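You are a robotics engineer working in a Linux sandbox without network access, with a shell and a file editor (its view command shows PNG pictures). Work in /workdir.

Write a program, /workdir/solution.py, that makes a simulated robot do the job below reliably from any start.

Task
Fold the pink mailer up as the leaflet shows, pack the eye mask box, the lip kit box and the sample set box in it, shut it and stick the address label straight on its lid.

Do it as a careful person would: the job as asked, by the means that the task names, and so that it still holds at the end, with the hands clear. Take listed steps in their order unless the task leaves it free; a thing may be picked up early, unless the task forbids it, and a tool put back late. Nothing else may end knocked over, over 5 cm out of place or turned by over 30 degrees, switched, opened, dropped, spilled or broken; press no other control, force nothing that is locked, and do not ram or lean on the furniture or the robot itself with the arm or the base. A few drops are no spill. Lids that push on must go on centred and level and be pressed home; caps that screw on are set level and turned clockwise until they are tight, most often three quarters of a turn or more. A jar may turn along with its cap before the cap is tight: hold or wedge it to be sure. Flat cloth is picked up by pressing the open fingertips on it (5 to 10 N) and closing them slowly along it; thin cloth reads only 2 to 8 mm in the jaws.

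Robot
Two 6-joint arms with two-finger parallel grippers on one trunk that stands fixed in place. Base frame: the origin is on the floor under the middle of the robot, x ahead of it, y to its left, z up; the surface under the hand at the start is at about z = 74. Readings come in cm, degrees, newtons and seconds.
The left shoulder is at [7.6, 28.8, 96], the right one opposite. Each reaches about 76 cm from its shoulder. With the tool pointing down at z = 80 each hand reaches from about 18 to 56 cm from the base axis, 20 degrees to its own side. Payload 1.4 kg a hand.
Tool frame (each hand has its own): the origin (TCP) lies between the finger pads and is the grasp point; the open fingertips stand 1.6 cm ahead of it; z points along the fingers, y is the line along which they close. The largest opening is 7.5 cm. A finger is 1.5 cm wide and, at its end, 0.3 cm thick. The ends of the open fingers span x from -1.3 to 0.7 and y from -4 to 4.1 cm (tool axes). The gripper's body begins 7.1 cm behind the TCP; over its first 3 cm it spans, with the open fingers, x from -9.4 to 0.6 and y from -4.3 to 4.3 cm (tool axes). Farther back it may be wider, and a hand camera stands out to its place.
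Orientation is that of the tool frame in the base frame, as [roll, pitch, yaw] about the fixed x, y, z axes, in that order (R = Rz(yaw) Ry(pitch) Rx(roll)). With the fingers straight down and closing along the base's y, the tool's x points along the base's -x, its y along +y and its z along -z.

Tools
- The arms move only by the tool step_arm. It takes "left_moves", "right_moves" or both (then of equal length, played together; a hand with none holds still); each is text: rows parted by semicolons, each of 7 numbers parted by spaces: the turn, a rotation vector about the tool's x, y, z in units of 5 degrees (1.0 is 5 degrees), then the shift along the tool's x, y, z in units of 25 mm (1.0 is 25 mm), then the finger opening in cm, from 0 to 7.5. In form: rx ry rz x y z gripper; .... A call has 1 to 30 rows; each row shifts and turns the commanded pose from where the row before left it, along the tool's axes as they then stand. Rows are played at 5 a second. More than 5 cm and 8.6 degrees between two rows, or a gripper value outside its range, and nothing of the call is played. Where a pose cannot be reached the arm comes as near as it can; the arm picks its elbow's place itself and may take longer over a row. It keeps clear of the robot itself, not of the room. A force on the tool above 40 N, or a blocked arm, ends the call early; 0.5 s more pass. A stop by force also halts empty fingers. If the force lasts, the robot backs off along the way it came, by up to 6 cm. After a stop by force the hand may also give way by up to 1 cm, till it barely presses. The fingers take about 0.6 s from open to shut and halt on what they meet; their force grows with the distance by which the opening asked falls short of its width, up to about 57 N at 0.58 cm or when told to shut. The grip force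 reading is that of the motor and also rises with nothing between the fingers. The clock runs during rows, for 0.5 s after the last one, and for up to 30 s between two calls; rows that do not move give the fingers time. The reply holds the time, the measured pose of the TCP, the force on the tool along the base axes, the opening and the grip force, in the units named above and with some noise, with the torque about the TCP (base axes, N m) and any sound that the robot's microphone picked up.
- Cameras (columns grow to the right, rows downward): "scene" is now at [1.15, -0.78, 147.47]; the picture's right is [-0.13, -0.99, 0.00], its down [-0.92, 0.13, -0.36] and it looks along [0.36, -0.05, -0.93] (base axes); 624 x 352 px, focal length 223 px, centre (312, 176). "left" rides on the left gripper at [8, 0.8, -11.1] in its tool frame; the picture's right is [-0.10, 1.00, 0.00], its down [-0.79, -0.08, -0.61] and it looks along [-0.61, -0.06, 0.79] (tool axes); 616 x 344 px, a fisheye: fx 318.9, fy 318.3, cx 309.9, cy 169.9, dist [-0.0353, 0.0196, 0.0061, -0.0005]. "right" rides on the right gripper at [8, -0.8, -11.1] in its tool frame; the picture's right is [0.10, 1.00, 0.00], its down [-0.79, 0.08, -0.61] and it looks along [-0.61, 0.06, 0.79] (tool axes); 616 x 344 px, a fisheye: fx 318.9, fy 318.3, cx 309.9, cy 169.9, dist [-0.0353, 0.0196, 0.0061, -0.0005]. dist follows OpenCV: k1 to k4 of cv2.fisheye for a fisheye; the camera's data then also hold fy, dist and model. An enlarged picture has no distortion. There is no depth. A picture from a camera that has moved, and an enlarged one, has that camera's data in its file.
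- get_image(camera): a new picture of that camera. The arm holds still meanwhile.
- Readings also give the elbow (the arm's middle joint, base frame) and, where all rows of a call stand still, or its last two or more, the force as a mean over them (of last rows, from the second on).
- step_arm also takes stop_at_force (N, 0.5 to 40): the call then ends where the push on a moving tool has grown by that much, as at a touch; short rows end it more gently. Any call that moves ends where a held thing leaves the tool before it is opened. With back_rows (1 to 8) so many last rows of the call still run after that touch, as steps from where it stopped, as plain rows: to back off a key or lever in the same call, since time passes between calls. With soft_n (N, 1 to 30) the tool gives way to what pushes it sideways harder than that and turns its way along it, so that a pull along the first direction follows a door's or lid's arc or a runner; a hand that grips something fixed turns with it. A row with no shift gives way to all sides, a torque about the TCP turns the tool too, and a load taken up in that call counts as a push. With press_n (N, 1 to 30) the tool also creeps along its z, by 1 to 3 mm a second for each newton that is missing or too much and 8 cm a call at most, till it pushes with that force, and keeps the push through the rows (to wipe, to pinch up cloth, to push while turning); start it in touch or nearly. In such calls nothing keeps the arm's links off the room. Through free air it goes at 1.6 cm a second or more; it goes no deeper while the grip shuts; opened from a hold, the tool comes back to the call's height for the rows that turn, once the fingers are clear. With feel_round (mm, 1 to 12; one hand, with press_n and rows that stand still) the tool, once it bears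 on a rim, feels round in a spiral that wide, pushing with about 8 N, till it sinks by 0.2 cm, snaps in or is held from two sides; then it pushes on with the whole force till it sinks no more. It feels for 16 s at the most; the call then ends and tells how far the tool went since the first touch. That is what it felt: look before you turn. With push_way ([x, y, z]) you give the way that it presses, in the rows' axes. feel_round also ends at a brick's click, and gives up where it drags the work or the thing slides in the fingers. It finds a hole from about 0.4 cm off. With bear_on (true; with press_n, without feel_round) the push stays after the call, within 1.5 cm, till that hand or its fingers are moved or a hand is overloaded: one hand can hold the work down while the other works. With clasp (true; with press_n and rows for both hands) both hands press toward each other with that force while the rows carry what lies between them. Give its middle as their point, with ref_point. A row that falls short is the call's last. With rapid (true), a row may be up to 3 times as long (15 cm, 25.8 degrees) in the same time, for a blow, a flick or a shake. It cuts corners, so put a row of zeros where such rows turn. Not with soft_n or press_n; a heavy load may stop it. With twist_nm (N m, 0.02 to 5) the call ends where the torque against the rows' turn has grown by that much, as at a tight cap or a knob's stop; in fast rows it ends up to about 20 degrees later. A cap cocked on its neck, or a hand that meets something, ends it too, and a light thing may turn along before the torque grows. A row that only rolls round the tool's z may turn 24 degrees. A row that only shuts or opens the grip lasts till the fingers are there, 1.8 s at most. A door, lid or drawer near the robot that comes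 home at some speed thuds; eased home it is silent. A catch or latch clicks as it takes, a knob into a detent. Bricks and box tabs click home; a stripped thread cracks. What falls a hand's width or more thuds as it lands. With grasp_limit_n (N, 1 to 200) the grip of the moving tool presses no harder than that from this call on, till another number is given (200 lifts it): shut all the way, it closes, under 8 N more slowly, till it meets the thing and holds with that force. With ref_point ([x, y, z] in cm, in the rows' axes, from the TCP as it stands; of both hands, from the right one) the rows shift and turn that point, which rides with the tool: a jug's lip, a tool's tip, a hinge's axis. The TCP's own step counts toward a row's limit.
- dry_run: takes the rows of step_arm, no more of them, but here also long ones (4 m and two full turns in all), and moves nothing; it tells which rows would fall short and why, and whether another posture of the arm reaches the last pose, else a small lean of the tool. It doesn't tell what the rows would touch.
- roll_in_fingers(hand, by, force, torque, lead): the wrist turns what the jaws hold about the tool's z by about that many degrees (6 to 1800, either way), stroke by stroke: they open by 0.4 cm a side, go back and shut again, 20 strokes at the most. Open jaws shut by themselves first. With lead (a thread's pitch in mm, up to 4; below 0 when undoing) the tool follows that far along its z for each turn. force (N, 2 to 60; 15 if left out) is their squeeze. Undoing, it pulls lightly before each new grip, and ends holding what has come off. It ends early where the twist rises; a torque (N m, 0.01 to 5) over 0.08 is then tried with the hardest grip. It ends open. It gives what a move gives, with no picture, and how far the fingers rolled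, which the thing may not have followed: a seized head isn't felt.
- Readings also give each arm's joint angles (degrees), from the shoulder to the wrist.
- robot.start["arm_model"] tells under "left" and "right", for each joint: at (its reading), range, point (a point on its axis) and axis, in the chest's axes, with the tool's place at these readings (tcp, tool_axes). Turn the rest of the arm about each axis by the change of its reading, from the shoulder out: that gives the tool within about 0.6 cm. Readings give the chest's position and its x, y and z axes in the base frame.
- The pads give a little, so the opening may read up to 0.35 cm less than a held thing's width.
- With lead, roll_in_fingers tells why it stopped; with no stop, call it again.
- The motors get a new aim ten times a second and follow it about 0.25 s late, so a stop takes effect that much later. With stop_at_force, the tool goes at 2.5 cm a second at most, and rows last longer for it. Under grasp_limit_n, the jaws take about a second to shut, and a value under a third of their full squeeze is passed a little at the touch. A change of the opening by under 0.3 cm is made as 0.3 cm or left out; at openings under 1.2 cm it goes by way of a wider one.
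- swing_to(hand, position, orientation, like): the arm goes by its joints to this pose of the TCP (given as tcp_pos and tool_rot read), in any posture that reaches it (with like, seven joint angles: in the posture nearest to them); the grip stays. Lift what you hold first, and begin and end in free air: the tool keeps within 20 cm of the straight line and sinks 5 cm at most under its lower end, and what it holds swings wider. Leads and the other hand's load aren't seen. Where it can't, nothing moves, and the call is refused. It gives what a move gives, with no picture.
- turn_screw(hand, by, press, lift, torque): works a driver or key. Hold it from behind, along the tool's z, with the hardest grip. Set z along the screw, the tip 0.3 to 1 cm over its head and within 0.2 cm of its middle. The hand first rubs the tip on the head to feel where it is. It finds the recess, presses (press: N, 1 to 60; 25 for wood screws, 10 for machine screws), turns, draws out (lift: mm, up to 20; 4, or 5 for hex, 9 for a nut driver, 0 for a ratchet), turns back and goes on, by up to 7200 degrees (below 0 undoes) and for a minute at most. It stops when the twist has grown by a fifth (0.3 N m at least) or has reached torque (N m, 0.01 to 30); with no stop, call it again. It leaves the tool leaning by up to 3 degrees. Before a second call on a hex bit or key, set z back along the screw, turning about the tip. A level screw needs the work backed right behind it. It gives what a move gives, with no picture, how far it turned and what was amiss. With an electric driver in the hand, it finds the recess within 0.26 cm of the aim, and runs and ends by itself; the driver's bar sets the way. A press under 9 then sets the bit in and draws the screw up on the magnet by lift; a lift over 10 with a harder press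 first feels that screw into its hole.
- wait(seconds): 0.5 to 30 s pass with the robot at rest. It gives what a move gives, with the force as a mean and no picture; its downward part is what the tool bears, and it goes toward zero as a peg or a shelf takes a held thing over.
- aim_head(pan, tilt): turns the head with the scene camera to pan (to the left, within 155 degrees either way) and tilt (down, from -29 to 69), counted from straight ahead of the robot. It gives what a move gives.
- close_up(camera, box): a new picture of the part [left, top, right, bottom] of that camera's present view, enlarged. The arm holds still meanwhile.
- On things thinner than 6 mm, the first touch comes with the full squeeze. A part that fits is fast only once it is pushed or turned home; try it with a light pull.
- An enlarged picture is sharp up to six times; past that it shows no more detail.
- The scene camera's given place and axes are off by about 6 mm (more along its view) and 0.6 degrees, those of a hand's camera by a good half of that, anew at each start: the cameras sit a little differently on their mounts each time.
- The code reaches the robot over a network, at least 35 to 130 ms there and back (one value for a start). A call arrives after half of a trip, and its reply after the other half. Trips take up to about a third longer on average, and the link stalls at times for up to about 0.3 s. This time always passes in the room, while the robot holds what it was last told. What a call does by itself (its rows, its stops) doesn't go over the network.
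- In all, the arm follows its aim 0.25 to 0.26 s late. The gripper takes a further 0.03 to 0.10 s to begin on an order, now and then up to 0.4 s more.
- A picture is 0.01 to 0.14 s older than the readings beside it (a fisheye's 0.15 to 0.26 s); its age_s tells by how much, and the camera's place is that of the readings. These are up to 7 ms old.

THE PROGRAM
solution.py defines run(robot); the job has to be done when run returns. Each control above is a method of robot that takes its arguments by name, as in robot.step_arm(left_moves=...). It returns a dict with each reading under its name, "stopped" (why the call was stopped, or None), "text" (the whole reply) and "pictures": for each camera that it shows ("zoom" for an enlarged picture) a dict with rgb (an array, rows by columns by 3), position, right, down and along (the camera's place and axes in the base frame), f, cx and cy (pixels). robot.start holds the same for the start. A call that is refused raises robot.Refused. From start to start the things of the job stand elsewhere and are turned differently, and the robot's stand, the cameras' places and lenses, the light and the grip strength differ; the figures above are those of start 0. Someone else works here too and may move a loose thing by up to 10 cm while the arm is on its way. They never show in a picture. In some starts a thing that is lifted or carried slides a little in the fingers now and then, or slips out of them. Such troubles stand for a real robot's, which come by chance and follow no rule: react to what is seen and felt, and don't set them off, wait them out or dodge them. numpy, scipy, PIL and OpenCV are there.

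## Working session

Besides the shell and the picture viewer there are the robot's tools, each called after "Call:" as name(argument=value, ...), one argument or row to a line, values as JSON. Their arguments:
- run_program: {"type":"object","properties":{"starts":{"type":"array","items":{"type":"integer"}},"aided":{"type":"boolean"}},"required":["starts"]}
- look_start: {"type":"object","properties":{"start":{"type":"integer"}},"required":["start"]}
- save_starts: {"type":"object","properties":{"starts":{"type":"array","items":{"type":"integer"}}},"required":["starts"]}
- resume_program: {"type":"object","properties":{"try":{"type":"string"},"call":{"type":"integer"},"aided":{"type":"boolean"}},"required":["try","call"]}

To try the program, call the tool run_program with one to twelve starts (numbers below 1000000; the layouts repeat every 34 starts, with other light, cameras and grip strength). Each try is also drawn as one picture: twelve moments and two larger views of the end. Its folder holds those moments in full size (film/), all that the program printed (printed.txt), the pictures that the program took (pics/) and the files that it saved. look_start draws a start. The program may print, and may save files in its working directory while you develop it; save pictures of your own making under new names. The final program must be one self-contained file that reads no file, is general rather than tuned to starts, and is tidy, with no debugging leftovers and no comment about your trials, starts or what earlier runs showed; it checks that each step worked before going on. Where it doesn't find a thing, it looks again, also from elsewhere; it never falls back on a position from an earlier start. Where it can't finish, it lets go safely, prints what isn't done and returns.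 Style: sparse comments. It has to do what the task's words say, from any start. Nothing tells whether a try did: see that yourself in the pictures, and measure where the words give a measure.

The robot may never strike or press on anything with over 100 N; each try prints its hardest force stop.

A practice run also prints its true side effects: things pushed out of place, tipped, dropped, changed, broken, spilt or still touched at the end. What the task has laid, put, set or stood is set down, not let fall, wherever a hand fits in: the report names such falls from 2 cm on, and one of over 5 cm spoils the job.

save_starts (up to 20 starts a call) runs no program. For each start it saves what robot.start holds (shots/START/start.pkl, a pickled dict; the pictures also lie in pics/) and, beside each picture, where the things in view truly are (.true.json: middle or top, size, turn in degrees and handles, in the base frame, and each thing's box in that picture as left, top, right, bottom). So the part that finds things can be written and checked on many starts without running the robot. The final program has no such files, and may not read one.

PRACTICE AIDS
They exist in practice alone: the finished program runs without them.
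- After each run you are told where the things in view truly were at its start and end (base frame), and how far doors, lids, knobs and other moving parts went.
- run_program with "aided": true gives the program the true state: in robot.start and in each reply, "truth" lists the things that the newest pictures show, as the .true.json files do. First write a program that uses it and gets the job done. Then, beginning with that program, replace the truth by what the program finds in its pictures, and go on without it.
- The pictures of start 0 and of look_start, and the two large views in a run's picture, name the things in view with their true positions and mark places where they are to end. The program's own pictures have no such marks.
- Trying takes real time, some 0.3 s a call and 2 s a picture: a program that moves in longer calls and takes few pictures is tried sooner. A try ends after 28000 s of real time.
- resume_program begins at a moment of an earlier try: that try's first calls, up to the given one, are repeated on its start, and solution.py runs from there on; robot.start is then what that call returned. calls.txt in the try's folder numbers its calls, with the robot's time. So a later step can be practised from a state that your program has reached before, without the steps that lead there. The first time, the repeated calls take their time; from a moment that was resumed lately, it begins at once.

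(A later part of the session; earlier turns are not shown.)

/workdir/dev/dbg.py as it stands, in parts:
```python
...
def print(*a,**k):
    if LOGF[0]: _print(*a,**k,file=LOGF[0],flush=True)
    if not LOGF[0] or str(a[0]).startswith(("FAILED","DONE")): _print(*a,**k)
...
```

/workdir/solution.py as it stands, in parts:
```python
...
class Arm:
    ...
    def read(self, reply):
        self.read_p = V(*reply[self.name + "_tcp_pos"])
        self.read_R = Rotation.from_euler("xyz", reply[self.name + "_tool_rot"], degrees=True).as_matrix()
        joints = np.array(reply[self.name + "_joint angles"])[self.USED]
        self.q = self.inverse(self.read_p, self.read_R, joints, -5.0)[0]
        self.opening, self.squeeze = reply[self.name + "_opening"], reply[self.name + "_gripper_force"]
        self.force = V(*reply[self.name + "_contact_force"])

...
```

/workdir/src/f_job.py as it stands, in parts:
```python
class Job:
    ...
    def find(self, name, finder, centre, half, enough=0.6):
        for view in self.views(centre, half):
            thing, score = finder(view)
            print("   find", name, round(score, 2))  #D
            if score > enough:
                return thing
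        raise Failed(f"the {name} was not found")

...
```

Call:
run_program(
  starts=[199,130,523,525,145,146,158,13610],
)

```text
start 199: the program ran to its end; ended at 696 s after 389 calls; force stops 0; side effects: parcel is still touched; parcel front is still touched; parcel right front ear is still touched; picture: runs/136_start199/film.png
truly, at the start (base frame, cm): pink mailer middle [28.2, 21.7, 74.1], turned -104.0 degrees; eye mask box middle [25.2, -15.1, 74.8], turned -15.0 degrees; pink mailer inside top [28.6, 21.6, 74.3], turned -104.0 degrees; lip kit box middle [52.2, -25.3, 74.8], turned 41.0 degrees; sample set box middle [41.1, -11.9, 74.8], turned -42.0 degrees; address label middle [28.1, 56.1, 81.5], turned -119.0 degrees; pink mailer right inner wall middle [23.4, 2.9, 74.1], turned to 0.0 degrees (shut 90.0, open 0.0); pink mailer left back ear middle [39.7, 30.7, 74.1], turned to 0.0 degrees (shut 90.0, open 0.0); pink mailer right wall top middle [24.3, 6.2, 74.1], turned to 0.0 degrees (shut 90.0, open 0.0); pink mailer left outer wall middle [31.3, 33.8, 74.1], turned to -0.0 degrees (shut 90.0, open 0.0); pink mailer back wall middle [37.0, 19.4, 74.1], turned to -0.0 degrees (shut 90.0, open 0.0); pink mailer right outer wall middle [25.1, 9.6, 74.1], turned to -0.0 degrees (shut 90.0, open 0.0); pink mailer left wall top middle [32.1, 37.2, 74.1], turned to 0.0 degrees (shut 90.0, open 0.0); pink mailer right back ear middle [34.0, 8.2, 74.1], turned to 0.0 degrees (shut 90.0, open 0.0); pink mailer left lid wing middle [48.2, 27.5, 74.1], turned to 0.0 degrees (shut 90.0, open 0.0); pink mailer left inner wall middle [33.0, 40.5, 74.1], turned to 0.0 degrees (shut 90.0, open 0.0)
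truly, at the end (base frame, cm): pink mailer middle [44.9, -1.6, 74.1], turned -100.0 degrees; eye mask box middle [43.1, -32.9, 74.8], turned -2.0 degrees; pink mailer inside top [45.3, -1.6, 74.3], turned -100.0 degrees; lip kit box middle [30.4, -32.1, 74.8], turned -1.0 degrees; sample set box middle [53.6, -32.8, 74.8], turned -1.0 degrees; address label middle [28.1, 56.1, 81.5], turned -119.0 degrees; pink mailer right front ear middle [40.2, -9.6, 77.2], turned to 95.3 degrees (shut 90.0, open 0.0); pink mailer right outer wall middle [42.8, -13.9, 74.2], turned to 0.1 degrees (shut 90.0, open 0.0); pink mailer right back ear middle [47.6, -11.4, 77.8], turned to 85.6 degrees (shut 90.0, open 0.0); pink mailer front wall middle [39.1, -0.6, 77.3], turned to 90.1 degrees (shut 90.0, open 0.0); pink mailer left front ear middle [41.1, 10.9, 77.2], turned to 1.0 degrees (shut 90.0, open 0.0); pink mailer right wall top middle [42.2, -17.3, 74.2], turned to 0.6 degrees (shut 90.0, open 0.0); pink mailer left outer wall middle [47.0, 10.8, 74.2], turned to 0.1 degrees (shut 90.0, open 0.0); pink mailer right inner wall middle [41.6, -20.7, 74.2], turned to 0.7 degrees (shut 90.0, open 0.0); pink mailer back wall middle [51.7, -2.7, 77.2], turned to 72.0 degrees (shut 90.0, open 0.0); pink mailer left wall top middle [47.6, 14.2, 74.2], turned to -0.0 degrees (shut 90.0, open 0.0)
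truly, parts that move: pink mailer right inner wall turns from 90 (shut) to 0 (open) degrees: 0 at the start, 0 to 1.2 on the way, 0.7 at the end; pink mailer left back ear turns from 90 (shut) to 0 (open) degrees: 0 at the start, -1.2 to 0 on the way, -1 at the end; pink mailer right wall top turns from 90 (shut) to 0 (open) degrees: 0 at the start, 0 to 1.6 on the way, 0.6 at the end; pink mailer left outer wall turns from 90 (shut) to 0 (open) degrees: -0 at the start, -0 to 0.8 on the way, 0.1 at the end; pink mailer back wall turns from 90 (shut) to 0 (open) degrees: -0 at the start, -0.3 to 137.9 on the way, 72 at the end; pink mailer right outer wall turns from 90 (shut) to 0 (open) degrees: -0 at the start, -3.6 to 1 on the way, 0.1 at the end; pink mailer left wall top turns from 90 (shut) to 0 (open) degrees: 0 at the start, 0 to 0.1 on the way, -0 at the end; pink mailer right back ear turns from 90 (shut) to 0 (open) degrees: 0 at the start, -1 to 148.7 on the way, 85.6 at the end
DONE

start 130: the program ran to its end; ended at 701 s after 409 calls; force stops 0; side effects: parcel right front ear is still touched; parcel right back ear is still touched; picture: runs/136_start130/film.png
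truly, at the start (base frame, cm): pink mailer middle [37.3, -2.6, 74.1], turned -146.0 degrees; eye mask box middle [25.1, -34.1, 74.8], turned 165.0 degrees; pink mailer inside top [37.5, -3.0, 74.3], turned -146.0 degrees; lip kit box middle [43.0, -38.0, 74.8], turned -53.0 degrees; sample set box middle [34.6, -33.6, 74.8], turned -89.0 degrees; address label middle [27.3, 39.9, 81.5], turned -120.0 degrees; pink mailer right front ear middle [22.6, -1.7, 74.1], turned to -0.0 degrees (shut 90.0, open 0.0); pink mailer front wall middle [32.2, 4.9, 74.1], turned to 0.0 degrees (shut 90.0, open 0.0); pink mailer right outer wall middle [26.9, -9.6, 74.1], turned to -0.0 degrees (shut 90.0, open 0.0); pink mailer right lid wing middle [38.5, -23.5, 74.1], turned to 0.0 degrees (shut 90.0, open 0.0); pink mailer right back ear middle [32.6, -16.5, 74.1], turned to 0.0 degrees (shut 90.0, open 0.0); pink mailer right wall top middle [24.0, -11.5, 74.1], turned to 0.0 degrees (shut 90.0, open 0.0); pink mailer right inner wall middle [21.1, -13.5, 74.1], turned to 0.0 degrees (shut 90.0, open 0.0); pink mailer left front ear middle [41.9, 11.2, 74.1], turned to -0.0 degrees (shut 90.0, open 0.0); pink mailer back wall middle [42.3, -10.2, 74.1], turned to -0.0 degrees (shut 90.0, open 0.0); pink mailer left outer wall middle [47.6, 4.3, 74.1], turned to -0.0 degrees (shut 90.0, open 0.0)
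truly, at the end (base frame, cm): pink mailer middle [45.9, -7.2, 74.2], turned -103.0 degrees; eye mask box middle [32.3, -42.8, 74.8], turned 180.0 degrees; pink mailer inside top [46.3, -7.3, 74.3], turned -103.0 degrees; lip kit box middle [44.2, -38.0, 74.8], turned 0.0 degrees; sample set box middle [55.1, -38.2, 74.8], turned 0.0 degrees; address label middle [27.3, 39.9, 81.5], turned -120.0 degrees; pink mailer right front ear middle [40.8, -15.1, 77.2], turned to 93.5 degrees (shut 90.0, open 0.0); pink mailer right back ear middle [47.5, -16.6, 77.4], turned to 93.4 degrees (shut 90.0, open 0.0); pink mailer right outer wall middle [43.2, -19.4, 74.2], turned to 0.2 degrees (shut 90.0, open 0.0); pink mailer right wall top middle [42.5, -22.8, 74.2], turned to 0.6 degrees (shut 90.0, open 0.0); pink mailer front wall middle [40.2, -6.0, 77.3], turned to 89.7 degrees (shut 90.0, open 0.0); pink mailer back wall middle [52.0, -8.6, 77.3], turned to 85.0 degrees (shut 90.0, open 0.0); pink mailer right inner wall middle [41.7, -26.2, 74.2], turned to 0.7 degrees (shut 90.0, open 0.0); pink mailer right lid wing middle [50.9, -19.1, 86.2], turned to -10.5 degrees (shut 90.0, open 0.0); pink mailer lid middle [52.8, -8.8, 86.2], turned to -0.4 degrees (shut 90.0, open 0.0); pink mailer left front ear middle [42.7, 5.4, 77.2], turned to 1.0 degrees (shut 90.0, open 0.0)
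truly, parts that move: pink mailer right front ear turns from 90 (shut) to 0 (open) degrees: -0 at the start, -0 to 172 on the way, 93.5 at the end; pink mailer front wall turns from 90 (shut) to 0 (open) degrees: 0 at the start, 0 to 92.3 on the way, 89.7 at the end; pink mailer right outer wall turns from 90 (shut) to 0 (open) degrees: -0 at the start, -4.8 to 0.4 on the way, 0.2 at the end; pink mailer right lid wing turns from 90 (shut) to 0 (open) degrees: 0 at the start, -23 to 0.3 on the way, -10.5 at the end; pink mailer right back ear turns from 90 (shut) to 0 (open) degrees: 0 at the start, 0 to 145.5 on the way, 93.4 at the end; pink mailer right wall top turns from 90 (shut) to 0 (open) degrees: 0 at the start, 0 to 1.2 on the way, 0.6 at the end; pink mailer right inner wall turns from 90 (shut) to 0 (open) degrees: 0 at the start, 0 to 1.3 on the way, 0.7 at the end; pink mailer left front ear turns from 90 (shut) to 0 (open) degrees: -0 at the start, -0 to 1.4 on the way, 1 at the end
DONE

start 523: the program ran to its end; ended at 669 s after 386 calls; force stops 0; side effects: parcel front is still touched; parcel right front ear is still touched; picture: runs/136_start523/film.png
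truly, at the start (base frame, cm): pink mailer middle [41.2, 1.5, 74.1], turned -96.0 degrees; eye mask box middle [37.9, -34.9, 74.8], turned 92.0 degrees; pink mailer inside top [41.6, 1.4, 74.3], turned -96.0 degrees; lip kit box middle [46.6, -30.1, 74.8], turned 76.0 degrees; sample set box middle [55.6, -30.6, 74.8], turned -32.0 degrees; address label middle [40.5, 35.6, 81.5], turned -91.0 degrees; label feeder middle [44.1, 35.5, 77.7], turned -91.0 degrees; pink mailer right inner wall middle [39.1, -17.8, 74.1], turned to 0.0 degrees (shut 90.0, open 0.0); pink mailer right wall top middle [39.5, -14.4, 74.1], turned to 0.0 degrees (shut 90.0, open 0.0); pink mailer right front ear middle [31.1, -9.1, 74.1], turned to -0.0 degrees (shut 90.0, open 0.0); pink mailer right outer wall middle [39.8, -10.9, 74.1], turned to -0.0 degrees (shut 90.0, open 0.0); pink mailer right back ear middle [48.8, -11.0, 74.1], turned to 0.0 degrees (shut 90.0, open 0.0); pink mailer left inner wall middle [43.2, 20.8, 74.1], turned to 0.0 degrees (shut 90.0, open 0.0); mailer leaflet middle [62.1, 40.5, 87.3], turned -89.0 degrees; pink mailer front wall middle [32.2, 2.4, 74.1], turned to 0.0 degrees (shut 90.0, open 0.0); pink mailer left wall top middle [42.9, 17.4, 74.1], turned to 0.0 degrees (shut 90.0, open 0.0)
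truly, at the end (base frame, cm): pink mailer middle [45.6, -1.2, 74.1], turned -97.0 degrees; eye mask box middle [31.4, -38.8, 74.8], turned -180.0 degrees; pink mailer inside top [46.0, -1.3, 74.3], turned -97.0 degrees; lip kit box middle [41.6, -46.0, 74.8], turned 0.0 degrees; sample set box middle [52.5, -38.8, 74.8], turned 0.0 degrees; address label middle [40.5, 35.6, 81.5], turned -91.0 degrees; pink mailer right front ear middle [41.3, -9.6, 77.1], turned to 93.1 degrees (shut 90.0, open 0.0); pink mailer right back ear middle [48.7, -10.9, 77.8], turned to 85.3 degrees (shut 90.0, open 0.0); pink mailer right outer wall middle [44.0, -13.6, 74.2], turned to 0.2 degrees (shut 90.0, open 0.0); pink mailer front wall middle [39.8, -0.5, 77.3], turned to 92.3 degrees (shut 90.0, open 0.0); pink mailer left front ear middle [41.4, 11.0, 77.2], turned to 0.9 degrees (shut 90.0, open 0.0); pink mailer right wall top middle [43.5, -17.1, 74.2], turned to -0.0 degrees (shut 90.0, open 0.0); pink mailer left outer wall middle [47.2, 11.2, 74.2], turned to 0.1 degrees (shut 90.0, open 0.0); pink mailer right inner wall middle [43.1, -20.5, 74.2], turned to -0.0 degrees (shut 90.0, open 0.0); pink mailer back wall middle [52.4, -2.1, 77.2], turned to 72.7 degrees (shut 90.0, open 0.0); pink mailer left wall top middle [47.6, 14.6, 74.2], turned to -0.1 degrees (shut 90.0, open 0.0)
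truly, parts that move: pink mailer right inner wall turns from 90 (shut) to 0 (open) degrees: 0 at the start, 0 to 0 on the way, -0 at the end; pink mailer right wall top turns from 90 (shut) to 0 (open) degrees: 0 at the start, 0 to 0 on the way, -0 at the end; pink mailer right front ear turns from 90 (shut) to 0 (open) degrees: -0 at the start, -0 to 172 on the way, 93.1 at the end; pink mailer right outer wall turns from 90 (shut) to 0 (open) degrees: -0 at the start, -0 to 1.2 on the way, 0.2 at the end; pink mailer right back ear turns from 90 (shut) to 0 (open) degrees: 0 at the start, -5.5 to 144.3 on the way, 85.3 at the end; pink mailer left inner wall turns from 90 (shut) to 0 (open) degrees: 0 at the start, 0 to 0.7 on the way, 0 at the end; pink mailer front wall turns from 90 (shut) to 0 (open) degrees: 0 at the start, 0 to 92.3 on the way, 92.3 at the end; pink mailer left wall top turns from 90 (shut) to 0 (open) degrees: 0 at the start, -0.1 to 1 on the way, -0.1 at the end
DONE

start 525: the program ran to its end; ended at 684 s after 384 calls; force stops 0; side effects: parcel right front ear is still touched; parcel right back ear is still touched; picture: runs/136_start525/film.png
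truly, at the start (base frame, cm): pink mailer middle [35.6, 5.3, 74.1], turned -76.0 degrees; eye mask box middle [36.7, -26.2, 74.8], turned -53.0 degrees; pink mailer inside top [36.0, 5.4, 74.3], turned -76.0 degrees; lip kit box middle [51.4, -26.2, 74.8], turned 109.0 degrees; sample set box middle [55.5, -15.7, 74.8], turned 99.0 degrees; address label middle [33.4, 37.5, 81.5], turned -75.0 degrees; pink mailer right inner wall middle [40.2, -13.6, 74.1], turned to 0.0 degrees (shut 90.0, open 0.0); pink mailer right wall top middle [39.4, -10.2, 74.1], turned to 0.0 degrees (shut 90.0, open 0.0); pink mailer left outer wall middle [32.7, 17.5, 74.1], turned to -0.0 degrees (shut 90.0, open 0.0); pink mailer left front ear middle [24.2, 14.5, 74.1], turned to -0.0 degrees (shut 90.0, open 0.0); pink mailer left wall top middle [31.8, 20.8, 74.1], turned to 0.0 degrees (shut 90.0, open 0.0); pink mailer right front ear middle [29.7, -8.1, 74.1], turned to -0.0 degrees (shut 90.0, open 0.0); pink mailer right outer wall middle [38.6, -6.8, 74.1], turned to -0.0 degrees (shut 90.0, open 0.0); pink mailer left inner wall middle [31.0, 24.2, 74.1], turned to 0.0 degrees (shut 90.0, open 0.0); pink mailer front wall middle [26.9, 3.2, 74.1], turned to 0.0 degrees (shut 90.0, open 0.0); pink mailer left back ear middle [41.5, 18.7, 74.1], turned to 0.0 degrees (shut 90.0, open 0.0)
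truly, at the end (base frame, cm): pink mailer middle [45.7, -0.6, 74.2], turned -99.0 degrees; eye mask box middle [31.8, -34.8, 74.8], turned 0.0 degrees; pink mailer inside top [46.0, -0.7, 74.3], turned -99.0 degrees; lip kit box middle [43.8, -34.4, 74.8], turned 180.0 degrees; sample set box middle [54.7, -34.6, 74.8], turned 0.0 degrees; address label middle [33.4, 37.5, 81.5], turned -75.0 degrees; pink mailer right front ear middle [41.1, -9.0, 77.2], turned to 90.3 degrees (shut 90.0, open 0.0); pink mailer right outer wall middle [43.8, -13.0, 74.2], turned to 0.2 degrees (shut 90.0, open 0.0); pink mailer right back ear middle [47.9, -10.2, 77.4], turned to 86.2 degrees (shut 90.0, open 0.0); pink mailer right wall top middle [43.3, -16.4, 74.2], turned to 0.4 degrees (shut 90.0, open 0.0); pink mailer front wall middle [39.8, 0.3, 77.3], turned to 90.3 degrees (shut 90.0, open 0.0); pink mailer right inner wall middle [42.7, -19.8, 74.2], turned to 0.4 degrees (shut 90.0, open 0.0); pink mailer back wall middle [51.8, -1.6, 77.3], turned to 83.7 degrees (shut 90.0, open 0.0); pink mailer right lid wing middle [51.5, -12.2, 86.2], turned to -6.9 degrees (shut 90.0, open 0.0); pink mailer lid middle [52.8, -1.7, 86.1], turned to -0.3 degrees (shut 90.0, open 0.0); pink mailer left front ear middle [41.6, 11.7, 77.2], turned to 1.0 degrees (shut 90.0, open 0.0)
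truly, parts that move: pink mailer right inner wall turns from 90 (shut) to 0 (open) degrees: 0 at the start, 0 to 0.7 on the way, 0.4 at the end; pink mailer right wall top turns from 90 (shut) to 0 (open) degrees: 0 at the start, 0 to 0.9 on the way, 0.4 at the end; pink mailer left outer wall turns from 90 (shut) to 0 (open) degrees: -0 at the start, -0.1 to 1.1 on the way, 0.2 at the end; pink mailer left front ear turns from 90 (shut) to 0 (open) degrees: -0 at the start, -0 to 1.4 on the way, 1 at the end; pink mailer left wall top turns from 90 (shut) to 0 (open) degrees: 0 at the start, 0 to 0.6 on the way, 0.1 at the end; pink mailer right front ear turns from 90 (shut) to 0 (open) degrees: -0 at the start, -0 to 172 on the way, 90.3 at the end; pink mailer right outer wall turns from 90 (shut) to 0 (open) degrees: -0 at the start, -2.1 to 0.6 on the way, 0.2 at the end; pink mailer left inner wall turns from 90 (shut) to 0 (open) degrees: 0 at the start, 0 to 0.4 on the way, 0.1 at the end
DONE

start 145: the program ran to its end; ended at 639 s after 360 calls; force stops 0; side effects: parcel front is still touched; parcel right front ear is still touched; parcel right back ear is still touched; picture: runs/136_start145/film.png
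truly, at the start (base frame, cm): pink mailer middle [43.9, 5.1, 74.1], turned -77.0 degrees; eye mask box middle [36.2, -18.3, 74.8], turned 75.0 degrees; pink mailer inside top [44.3, 5.2, 74.3], turned -77.0 degrees; lip kit box middle [49.4, -34.8, 74.8], turned 86.0 degrees; sample set box middle [58.5, -29.7, 74.8], turned 117.0 degrees; address label middle [43.5, 49.9, 81.5], turned -95.0 degrees; pink mailer left front ear middle [32.6, 14.5, 74.1], turned to -0.0 degrees (shut 90.0, open 0.0); pink mailer front wall middle [35.1, 3.1, 74.1], turned to 0.0 degrees (shut 90.0, open 0.0); pink mailer left outer wall middle [41.1, 17.3, 74.1], turned to -0.0 degrees (shut 90.0, open 0.0); pink mailer left wall top middle [40.4, 20.7, 74.1], turned to 0.0 degrees (shut 90.0, open 0.0); pink mailer left inner wall middle [39.6, 24.0, 74.1], turned to 0.0 degrees (shut 90.0, open 0.0); pink mailer right front ear middle [37.7, -8.2, 74.1], turned to -0.0 degrees (shut 90.0, open 0.0); pink mailer left back ear middle [50.0, 18.4, 74.1], turned to 0.0 degrees (shut 90.0, open 0.0); pink mailer back wall middle [52.7, 7.1, 74.1], turned to -0.0 degrees (shut 90.0, open 0.0); pink mailer right outer wall middle [46.6, -7.1, 74.1], turned to -0.0 degrees (shut 90.0, open 0.0); pink mailer right wall top middle [47.4, -10.5, 74.1], turned to 0.0 degrees (shut 90.0, open 0.0)
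truly, at the end (base frame, cm): pink mailer middle [45.4, -0.1, 74.2], turned -100.0 degrees; eye mask box middle [31.9, -39.8, 74.8], turned 0.0 degrees; pink mailer inside top [45.8, -0.2, 74.3], turned -100.0 degrees; lip kit box middle [49.4, -34.8, 74.8], turned 86.0 degrees; sample set box middle [31.8, -32.2, 74.8], turned 180.0 degrees; address label middle [43.5, 49.9, 81.5], turned -95.0 degrees; pink mailer right front ear middle [40.7, -8.4, 77.2], turned to 91.3 degrees (shut 90.0, open 0.0); pink mailer right outer wall middle [43.3, -12.5, 74.2], turned to 0.2 degrees (shut 90.0, open 0.0); pink mailer right back ear middle [47.7, -9.8, 77.6], turned to 86.8 degrees (shut 90.0, open 0.0); pink mailer front wall middle [39.6, 0.9, 77.3], turned to 90.3 degrees (shut 90.0, open 0.0); pink mailer left front ear middle [41.6, 12.3, 77.2], turned to 1.0 degrees (shut 90.0, open 0.0); pink mailer right wall top middle [42.7, -15.9, 74.2], turned to 0.4 degrees (shut 90.0, open 0.0); pink mailer left outer wall middle [47.5, 12.2, 74.2], turned to 0.1 degrees (shut 90.0, open 0.0); pink mailer right inner wall middle [42.1, -19.3, 74.2], turned to 0.3 degrees (shut 90.0, open 0.0); pink mailer back wall middle [51.8, -1.2, 77.3], turned to 79.7 degrees (shut 90.0, open 0.0); pink mailer left wall top middle [48.1, 15.6, 74.2], turned to 0.5 degrees (shut 90.0, open 0.0)
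truly, parts that move: pink mailer left front ear turns from 90 (shut) to 0 (open) degrees: -0 at the start, -0 to 1.4 on the way, 1 at the end; pink mailer front wall turns from 90 (shut) to 0 (open) degrees: 0 at the start, 0 to 91.7 on the way, 90.3 at the end; pink mailer left outer wall turns from 90 (shut) to 0 (open) degrees: -0 at the start, -0 to 2.1 on the way, 0.1 at the end; pink mailer left wall top turns from 90 (shut) to 0 (open) degrees: 0 at the start, 0 to 1.1 on the way, 0.5 at the end; pink mailer left inner wall turns from 90 (shut) to 0 (open) degrees: 0 at the start, 0 to 0.9 on the way, 0.5 at the end; pink mailer right front ear turns from 90 (shut) to 0 (open) degrees: -0 at the start, -0 to 172 on the way, 91.3 at the end; pink mailer left back ear turns from 90 (shut) to 0 (open) degrees: 0 at the start, -0.8 to 0 on the way, -0.7 at the end; pink mailer back wall turns from 90 (shut) to 0 (open) degrees: -0 at the start, -1.2 to 136.5 on the way, 79.7 at the end
DONE

start 146: the program ran to its end; ended at 664 s after 370 calls; force stops 0; side effects: parcel right front ear is still touched; parcel right back ear is still touched; picture: runs/136_start146/film.png
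truly, at the start (base frame, cm): pink mailer middle [34.0, 19.6, 74.1], turned -98.0 degrees; eye mask box middle [31.1, -13.4, 74.8], turned 109.0 degrees; pink mailer inside top [34.4, 19.6, 74.3], turned -98.0 degrees; lip kit box middle [32.4, -26.3, 74.8], turned -60.0 degrees; sample set box middle [54.7, -2.1, 74.8], turned 85.0 degrees; address label middle [34.7, 56.2, 81.5], turned -57.0 degrees; pink mailer left outer wall middle [35.8, 32.0, 74.1], turned to -0.0 degrees (shut 90.0, open 0.0); pink mailer back wall middle [42.9, 18.3, 74.1], turned to -0.0 degrees (shut 90.0, open 0.0); pink mailer front wall middle [25.1, 20.9, 74.1], turned to -0.0 degrees (shut 90.0, open 0.0); pink mailer left back ear middle [44.5, 29.8, 74.1], turned to 0.0 degrees (shut 90.0, open 0.0); pink mailer left wall top middle [36.3, 35.4, 74.1], turned to 0.0 degrees (shut 90.0, open 0.0); pink mailer left front ear middle [26.9, 32.4, 74.1], turned to -0.0 degrees (shut 90.0, open 0.0); pink mailer right inner wall middle [31.1, 0.4, 74.1], turned to 0.0 degrees (shut 90.0, open 0.0); pink mailer right wall top middle [31.6, 3.8, 74.1], turned to 0.0 degrees (shut 90.0, open 0.0); pink mailer left inner wall middle [36.8, 38.8, 74.1], turned to 0.0 degrees (shut 90.0, open 0.0); pink mailer right outer wall middle [32.1, 7.2, 74.1], turned to -0.0 degrees (shut 90.0, open 0.0)
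truly, at the end (base frame, cm): pink mailer middle [45.5, -1.4, 74.2], turned -101.0 degrees; eye mask box middle [43.0, -33.4, 74.8], turned 179.0 degrees; pink mailer inside top [45.9, -1.5, 74.4], turned -101.0 degrees; lip kit box middle [31.1, -32.6, 74.8], turned 0.0 degrees; sample set box middle [54.7, -33.3, 74.8], turned 0.0 degrees; address label middle [34.7, 56.2, 81.5], turned -57.0 degrees; pink mailer right front ear middle [40.5, -9.6, 77.2], turned to 91.3 degrees (shut 90.0, open 0.0); pink mailer right back ear middle [47.2, -10.9, 77.4], turned to 91.4 degrees (shut 90.0, open 0.0); pink mailer right outer wall middle [43.0, -13.7, 74.2], turned to 0.4 degrees (shut 90.0, open 0.0); pink mailer right wall top middle [42.4, -17.1, 74.2], turned to 0.6 degrees (shut 90.0, open 0.0); pink mailer front wall middle [39.7, -0.3, 77.3], turned to 89.9 degrees (shut 90.0, open 0.0); pink mailer right inner wall middle [41.7, -20.5, 74.2], turned to 0.8 degrees (shut 90.0, open 0.0); pink mailer back wall middle [51.5, -2.7, 77.4], turned to 84.6 degrees (shut 90.0, open 0.0); pink mailer right lid wing middle [50.4, -13.2, 86.2], turned to -1.2 degrees (shut 90.0, open 0.0); pink mailer lid middle [52.4, -2.9, 86.2], turned to -0.4 degrees (shut 90.0, open 0.0); pink mailer left front ear middle [42.0, 11.1, 77.3], turned to 1.0 degrees (shut 90.0, open 0.0)
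truly, parts that move: pink mailer left outer wall turns from 90 (shut) to 0 (open) degrees: -0 at the start, -0 to 0.5 on the way, 0.1 at the end; pink mailer back wall turns from 90 (shut) to 0 (open) degrees: -0 at the start, -0.3 to 137.9 on the way, 84.6 at the end; pink mailer front wall turns from 90 (shut) to 0 (open) degrees: -0 at the start, -0 to 92.3 on the way, 89.9 at the end; pink mailer left back ear turns from 90 (shut) to 0 (open) degrees: 0 at the start, -1.2 to 0 on the way, -1 at the end; pink mailer left wall top turns from 90 (shut) to 0 (open) degrees: 0 at the start, 0 to 0.2 on the way, -0 at the end; pink mailer left front ear turns from 90 (shut) to 0 (open) degrees: -0 at the start, -0 to 1.3 on the way, 1 at the end; pink mailer right inner wall turns from 90 (shut) to 0 (open) degrees: 0 at the start, 0 to 1.3 on the way, 0.8 at the end; pink mailer right wall top turns from 90 (shut) to 0 (open) degrees: 0 at the start, 0 to 1.3 on the way, 0.6 at the end
DONE

start 158: the program ran to its end; ended at 644 s after 358 calls; force stops 0; side effects: parcel front is still touched; parcel right front ear is still touched; parcel right back ear is still touched; picture: runs/136_start158/film.png
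truly, at the start (base frame, cm): pink mailer middle [35.6, 2.3, 74.1], turned -107.0 degrees; eye mask box middle [25.6, -27.9, 74.8], turned -86.0 degrees; pink mailer inside top [36.0, 2.2, 74.3], turned -107.0 degrees; lip kit box middle [37.1, -46.8, 74.8], turned 174.0 degrees; sample set box middle [37.2, -33.9, 74.8], turned 27.0 degrees; address label middle [40.7, 33.0, 81.5], turned -60.0 degrees; pink mailer front wall middle [26.9, 4.9, 74.1], turned to 0.0 degrees (shut 90.0, open 0.0); pink mailer left front ear middle [30.3, 16.0, 74.1], turned to -0.0 degrees (shut 90.0, open 0.0); pink mailer right front ear middle [23.7, -6.3, 74.1], turned to -0.0 degrees (shut 90.0, open 0.0); pink mailer left outer wall middle [39.1, 14.3, 74.1], turned to -0.0 degrees (shut 90.0, open 0.0); pink mailer right outer wall middle [32.0, -9.6, 74.1], turned to -0.0 degrees (shut 90.0, open 0.0); pink mailer back wall middle [44.3, -0.2, 74.1], turned to -0.0 degrees (shut 90.0, open 0.0); pink mailer left wall top middle [40.1, 17.7, 74.1], turned to 0.0 degrees (shut 90.0, open 0.0); pink mailer right wall top middle [31.0, -13.0, 74.1], turned to 0.0 degrees (shut 90.0, open 0.0); pink mailer left back ear middle [47.4, 11.0, 74.1], turned to 0.0 degrees (shut 90.0, open 0.0); pink mailer left inner wall middle [41.1, 21.0, 74.1], turned to 0.0 degrees (shut 90.0, open 0.0)
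truly, at the end (base frame, cm): pink mailer middle [46.1, -1.3, 74.1], turned -100.0 degrees; eye mask box middle [48.6, -48.4, 74.8], turned 0.0 degrees; pink mailer inside top [46.5, -1.3, 74.3], turned -100.0 degrees; lip kit box middle [37.1, -46.8, 74.8], turned 174.0 degrees; sample set box middle [46.5, -40.6, 74.8], turned -1.0 degrees; address label middle [40.7, 33.0, 81.5], turned -60.0 degrees; pink mailer right front ear middle [41.4, -9.4, 77.1], turned to 93.9 degrees (shut 90.0, open 0.0); pink mailer right outer wall middle [44.0, -13.6, 74.2], turned to 0.2 degrees (shut 90.0, open 0.0); pink mailer right back ear middle [48.8, -11.3, 77.8], turned to 81.4 degrees (shut 90.0, open 0.0); pink mailer front wall middle [40.3, -0.3, 77.3], turned to 90.8 degrees (shut 90.0, open 0.0); pink mailer left front ear middle [42.4, 11.2, 77.2], turned to 1.0 degrees (shut 90.0, open 0.0); pink mailer right wall top middle [43.4, -17.0, 74.2], turned to 0.3 degrees (shut 90.0, open 0.0); pink mailer left outer wall middle [48.3, 11.0, 74.2], turned to 0.2 degrees (shut 90.0, open 0.0); pink mailer right inner wall middle [42.8, -20.4, 74.2], turned to 0.2 degrees (shut 90.0, open 0.0); pink mailer back wall middle [52.9, -2.4, 77.2], turned to 72.2 degrees (shut 90.0, open 0.0); pink mailer left wall top middle [48.8, 14.5, 74.2], turned to 0.0 degrees (shut 90.0, open 0.0)
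truly, parts that move: pink mailer front wall turns from 90 (shut) to 0 (open) degrees: 0 at the start, 0 to 92.2 on the way, 90.8 at the end; pink mailer left front ear turns from 90 (shut) to 0 (open) degrees: -0 at the start, -0 to 1.4 on the way, 1 at the end; pink mailer right front ear turns from 90 (shut) to 0 (open) degrees: -0 at the start, -0 to 172 on the way, 93.9 at the end; pink mailer left outer wall turns from 90 (shut) to 0 (open) degrees: -0 at the start, -0 to 1.1 on the way, 0.2 at the end; pink mailer right outer wall turns from 90 (shut) to 0 (open) degrees: -0 at the start, -0.8 to 0.4 on the way, 0.2 at the end; pink mailer back wall turns from 90 (shut) to 0 (open) degrees: -0 at the start, -0.5 to 137.6 on the way, 72.2 at the end; pink mailer left wall top turns from 90 (shut) to 0 (open) degrees: 0 at the start, 0 to 0.3 on the way, 0 at the end; pink mailer right wall top turns from 90 (shut) to 0 (open) degrees: 0 at the start, -0.1 to 0.6 on the way, 0.3 at the end
DONE

start 13610: the program ran to its end; ended at 630 s after 354 calls; force stops 0; side effects: parcel front is still touched; parcel right front ear is still touched; picture: runs/136_start13610/film.png
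truly, at the start (base frame, cm): pink mailer middle [34.0, 19.6, 74.1], turned -98.0 degrees; eye mask box middle [31.1, -13.4, 74.8], turned 109.0 degrees; pink mailer inside top [34.4, 19.6, 74.3], turned -98.0 degrees; lip kit box middle [32.4, -26.3, 74.8], turned -60.0 degrees; sample set box middle [54.7, -2.1, 74.8], turned 85.0 degrees; address label middle [34.7, 56.2, 81.5], turned -57.0 degrees; pink mailer front wall middle [25.1, 20.9, 74.1], turned to -0.0 degrees (shut 90.0, open 0.0); pink mailer left front ear middle [26.9, 32.4, 74.1], turned to -0.0 degrees (shut 90.0, open 0.0); pink mailer left outer wall middle [35.8, 32.0, 74.1], turned to -0.0 degrees (shut 90.0, open 0.0); pink mailer left wall top middle [36.3, 35.4, 74.1], turned to 0.0 degrees (shut 90.0, open 0.0); pink mailer back wall middle [42.9, 18.3, 74.1], turned to -0.0 degrees (shut 90.0, open 0.0); pink mailer right inner wall middle [31.1, 0.4, 74.1], turned to 0.0 degrees (shut 90.0, open 0.0); pink mailer left back ear middle [44.5, 29.8, 74.1], turned to 0.0 degrees (shut 90.0, open 0.0); pink mailer left inner wall middle [36.8, 38.8, 74.1], turned to 0.0 degrees (shut 90.0, open 0.0); pink mailer right wall top middle [31.6, 3.8, 74.1], turned to 0.0 degrees (shut 90.0, open 0.0); pink mailer right front ear middle [23.4, 9.4, 74.1], turned to -0.0 degrees (shut 90.0, open 0.0)
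truly, at the end (base frame, cm): pink mailer middle [46.2, -1.2, 74.1], turned -101.0 degrees; eye mask box middle [42.5, -33.3, 74.8], turned 180.0 degrees; pink mailer inside top [46.6, -1.3, 74.3], turned -101.0 degrees; lip kit box middle [32.2, -34.1, 74.8], turned -58.0 degrees; sample set box middle [53.3, -33.2, 74.8], turned 0.0 degrees; address label middle [34.7, 56.2, 81.5], turned -57.0 degrees; pink mailer right front ear middle [41.4, -9.4, 77.1], turned to 89.9 degrees (shut 90.0, open 0.0); pink mailer right outer wall middle [43.8, -13.5, 74.2], turned to 0.0 degrees (shut 90.0, open 0.0); pink mailer right back ear middle [48.7, -11.0, 77.8], turned to 88.0 degrees (shut 90.0, open 0.0); pink mailer front wall middle [40.6, -0.1, 77.3], turned to 92.1 degrees (shut 90.0, open 0.0); pink mailer left front ear middle [42.9, 11.3, 77.2], turned to 1.0 degrees (shut 90.0, open 0.0); pink mailer right wall top middle [43.1, -16.9, 74.2], turned to 0.5 degrees (shut 90.0, open 0.0); pink mailer left outer wall middle [48.7, 11.1, 74.2], turned to 0.3 degrees (shut 90.0, open 0.0); pink mailer right inner wall middle [42.5, -20.3, 74.2], turned to 0.6 degrees (shut 90.0, open 0.0); pink mailer back wall middle [53.0, -2.5, 77.2], turned to 72.1 degrees (shut 90.0, open 0.0); pink mailer left wall top middle [49.3, 14.5, 74.2], turned to 0.0 degrees (shut 90.0, open 0.0)
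truly, parts that move: pink mailer front wall turns from 90 (shut) to 0 (open) degrees: -0 at the start, -0 to 92.1 on the way, 92.1 at the end; pink mailer left front ear turns from 90 (shut) to 0 (open) degrees: -0 at the start, -0 to 1.3 on the way, 1 at the end; pink mailer left outer wall turns from 90 (shut) to 0 (open) degrees: -0 at the start, -0.1 to 0.7 on the way, 0.3 at the end; pink mailer left wall top turns from 90 (shut) to 0 (open) degrees: 0 at the start, 0 to 0.2 on the way, 0 at the end; pink mailer back wall turns from 90 (shut) to 0 (open) degrees: -0 at the start, -0.4 to 137.9 on the way, 72.1 at the end; pink mailer right inner wall turns from 90 (shut) to 0 (open) degrees: 0 at the start, 0 to 0.9 on the way, 0.6 at the end; pink mailer left back ear turns from 90 (shut) to 0 (open) degrees: 0 at the start, -1.2 to 0 on the way, -1 at the end; pink mailer left inner wall turns from 90 (shut) to 0 (open) degrees: 0 at the start, -0.1 to 0.1 on the way, 0 at the end
DONE
```

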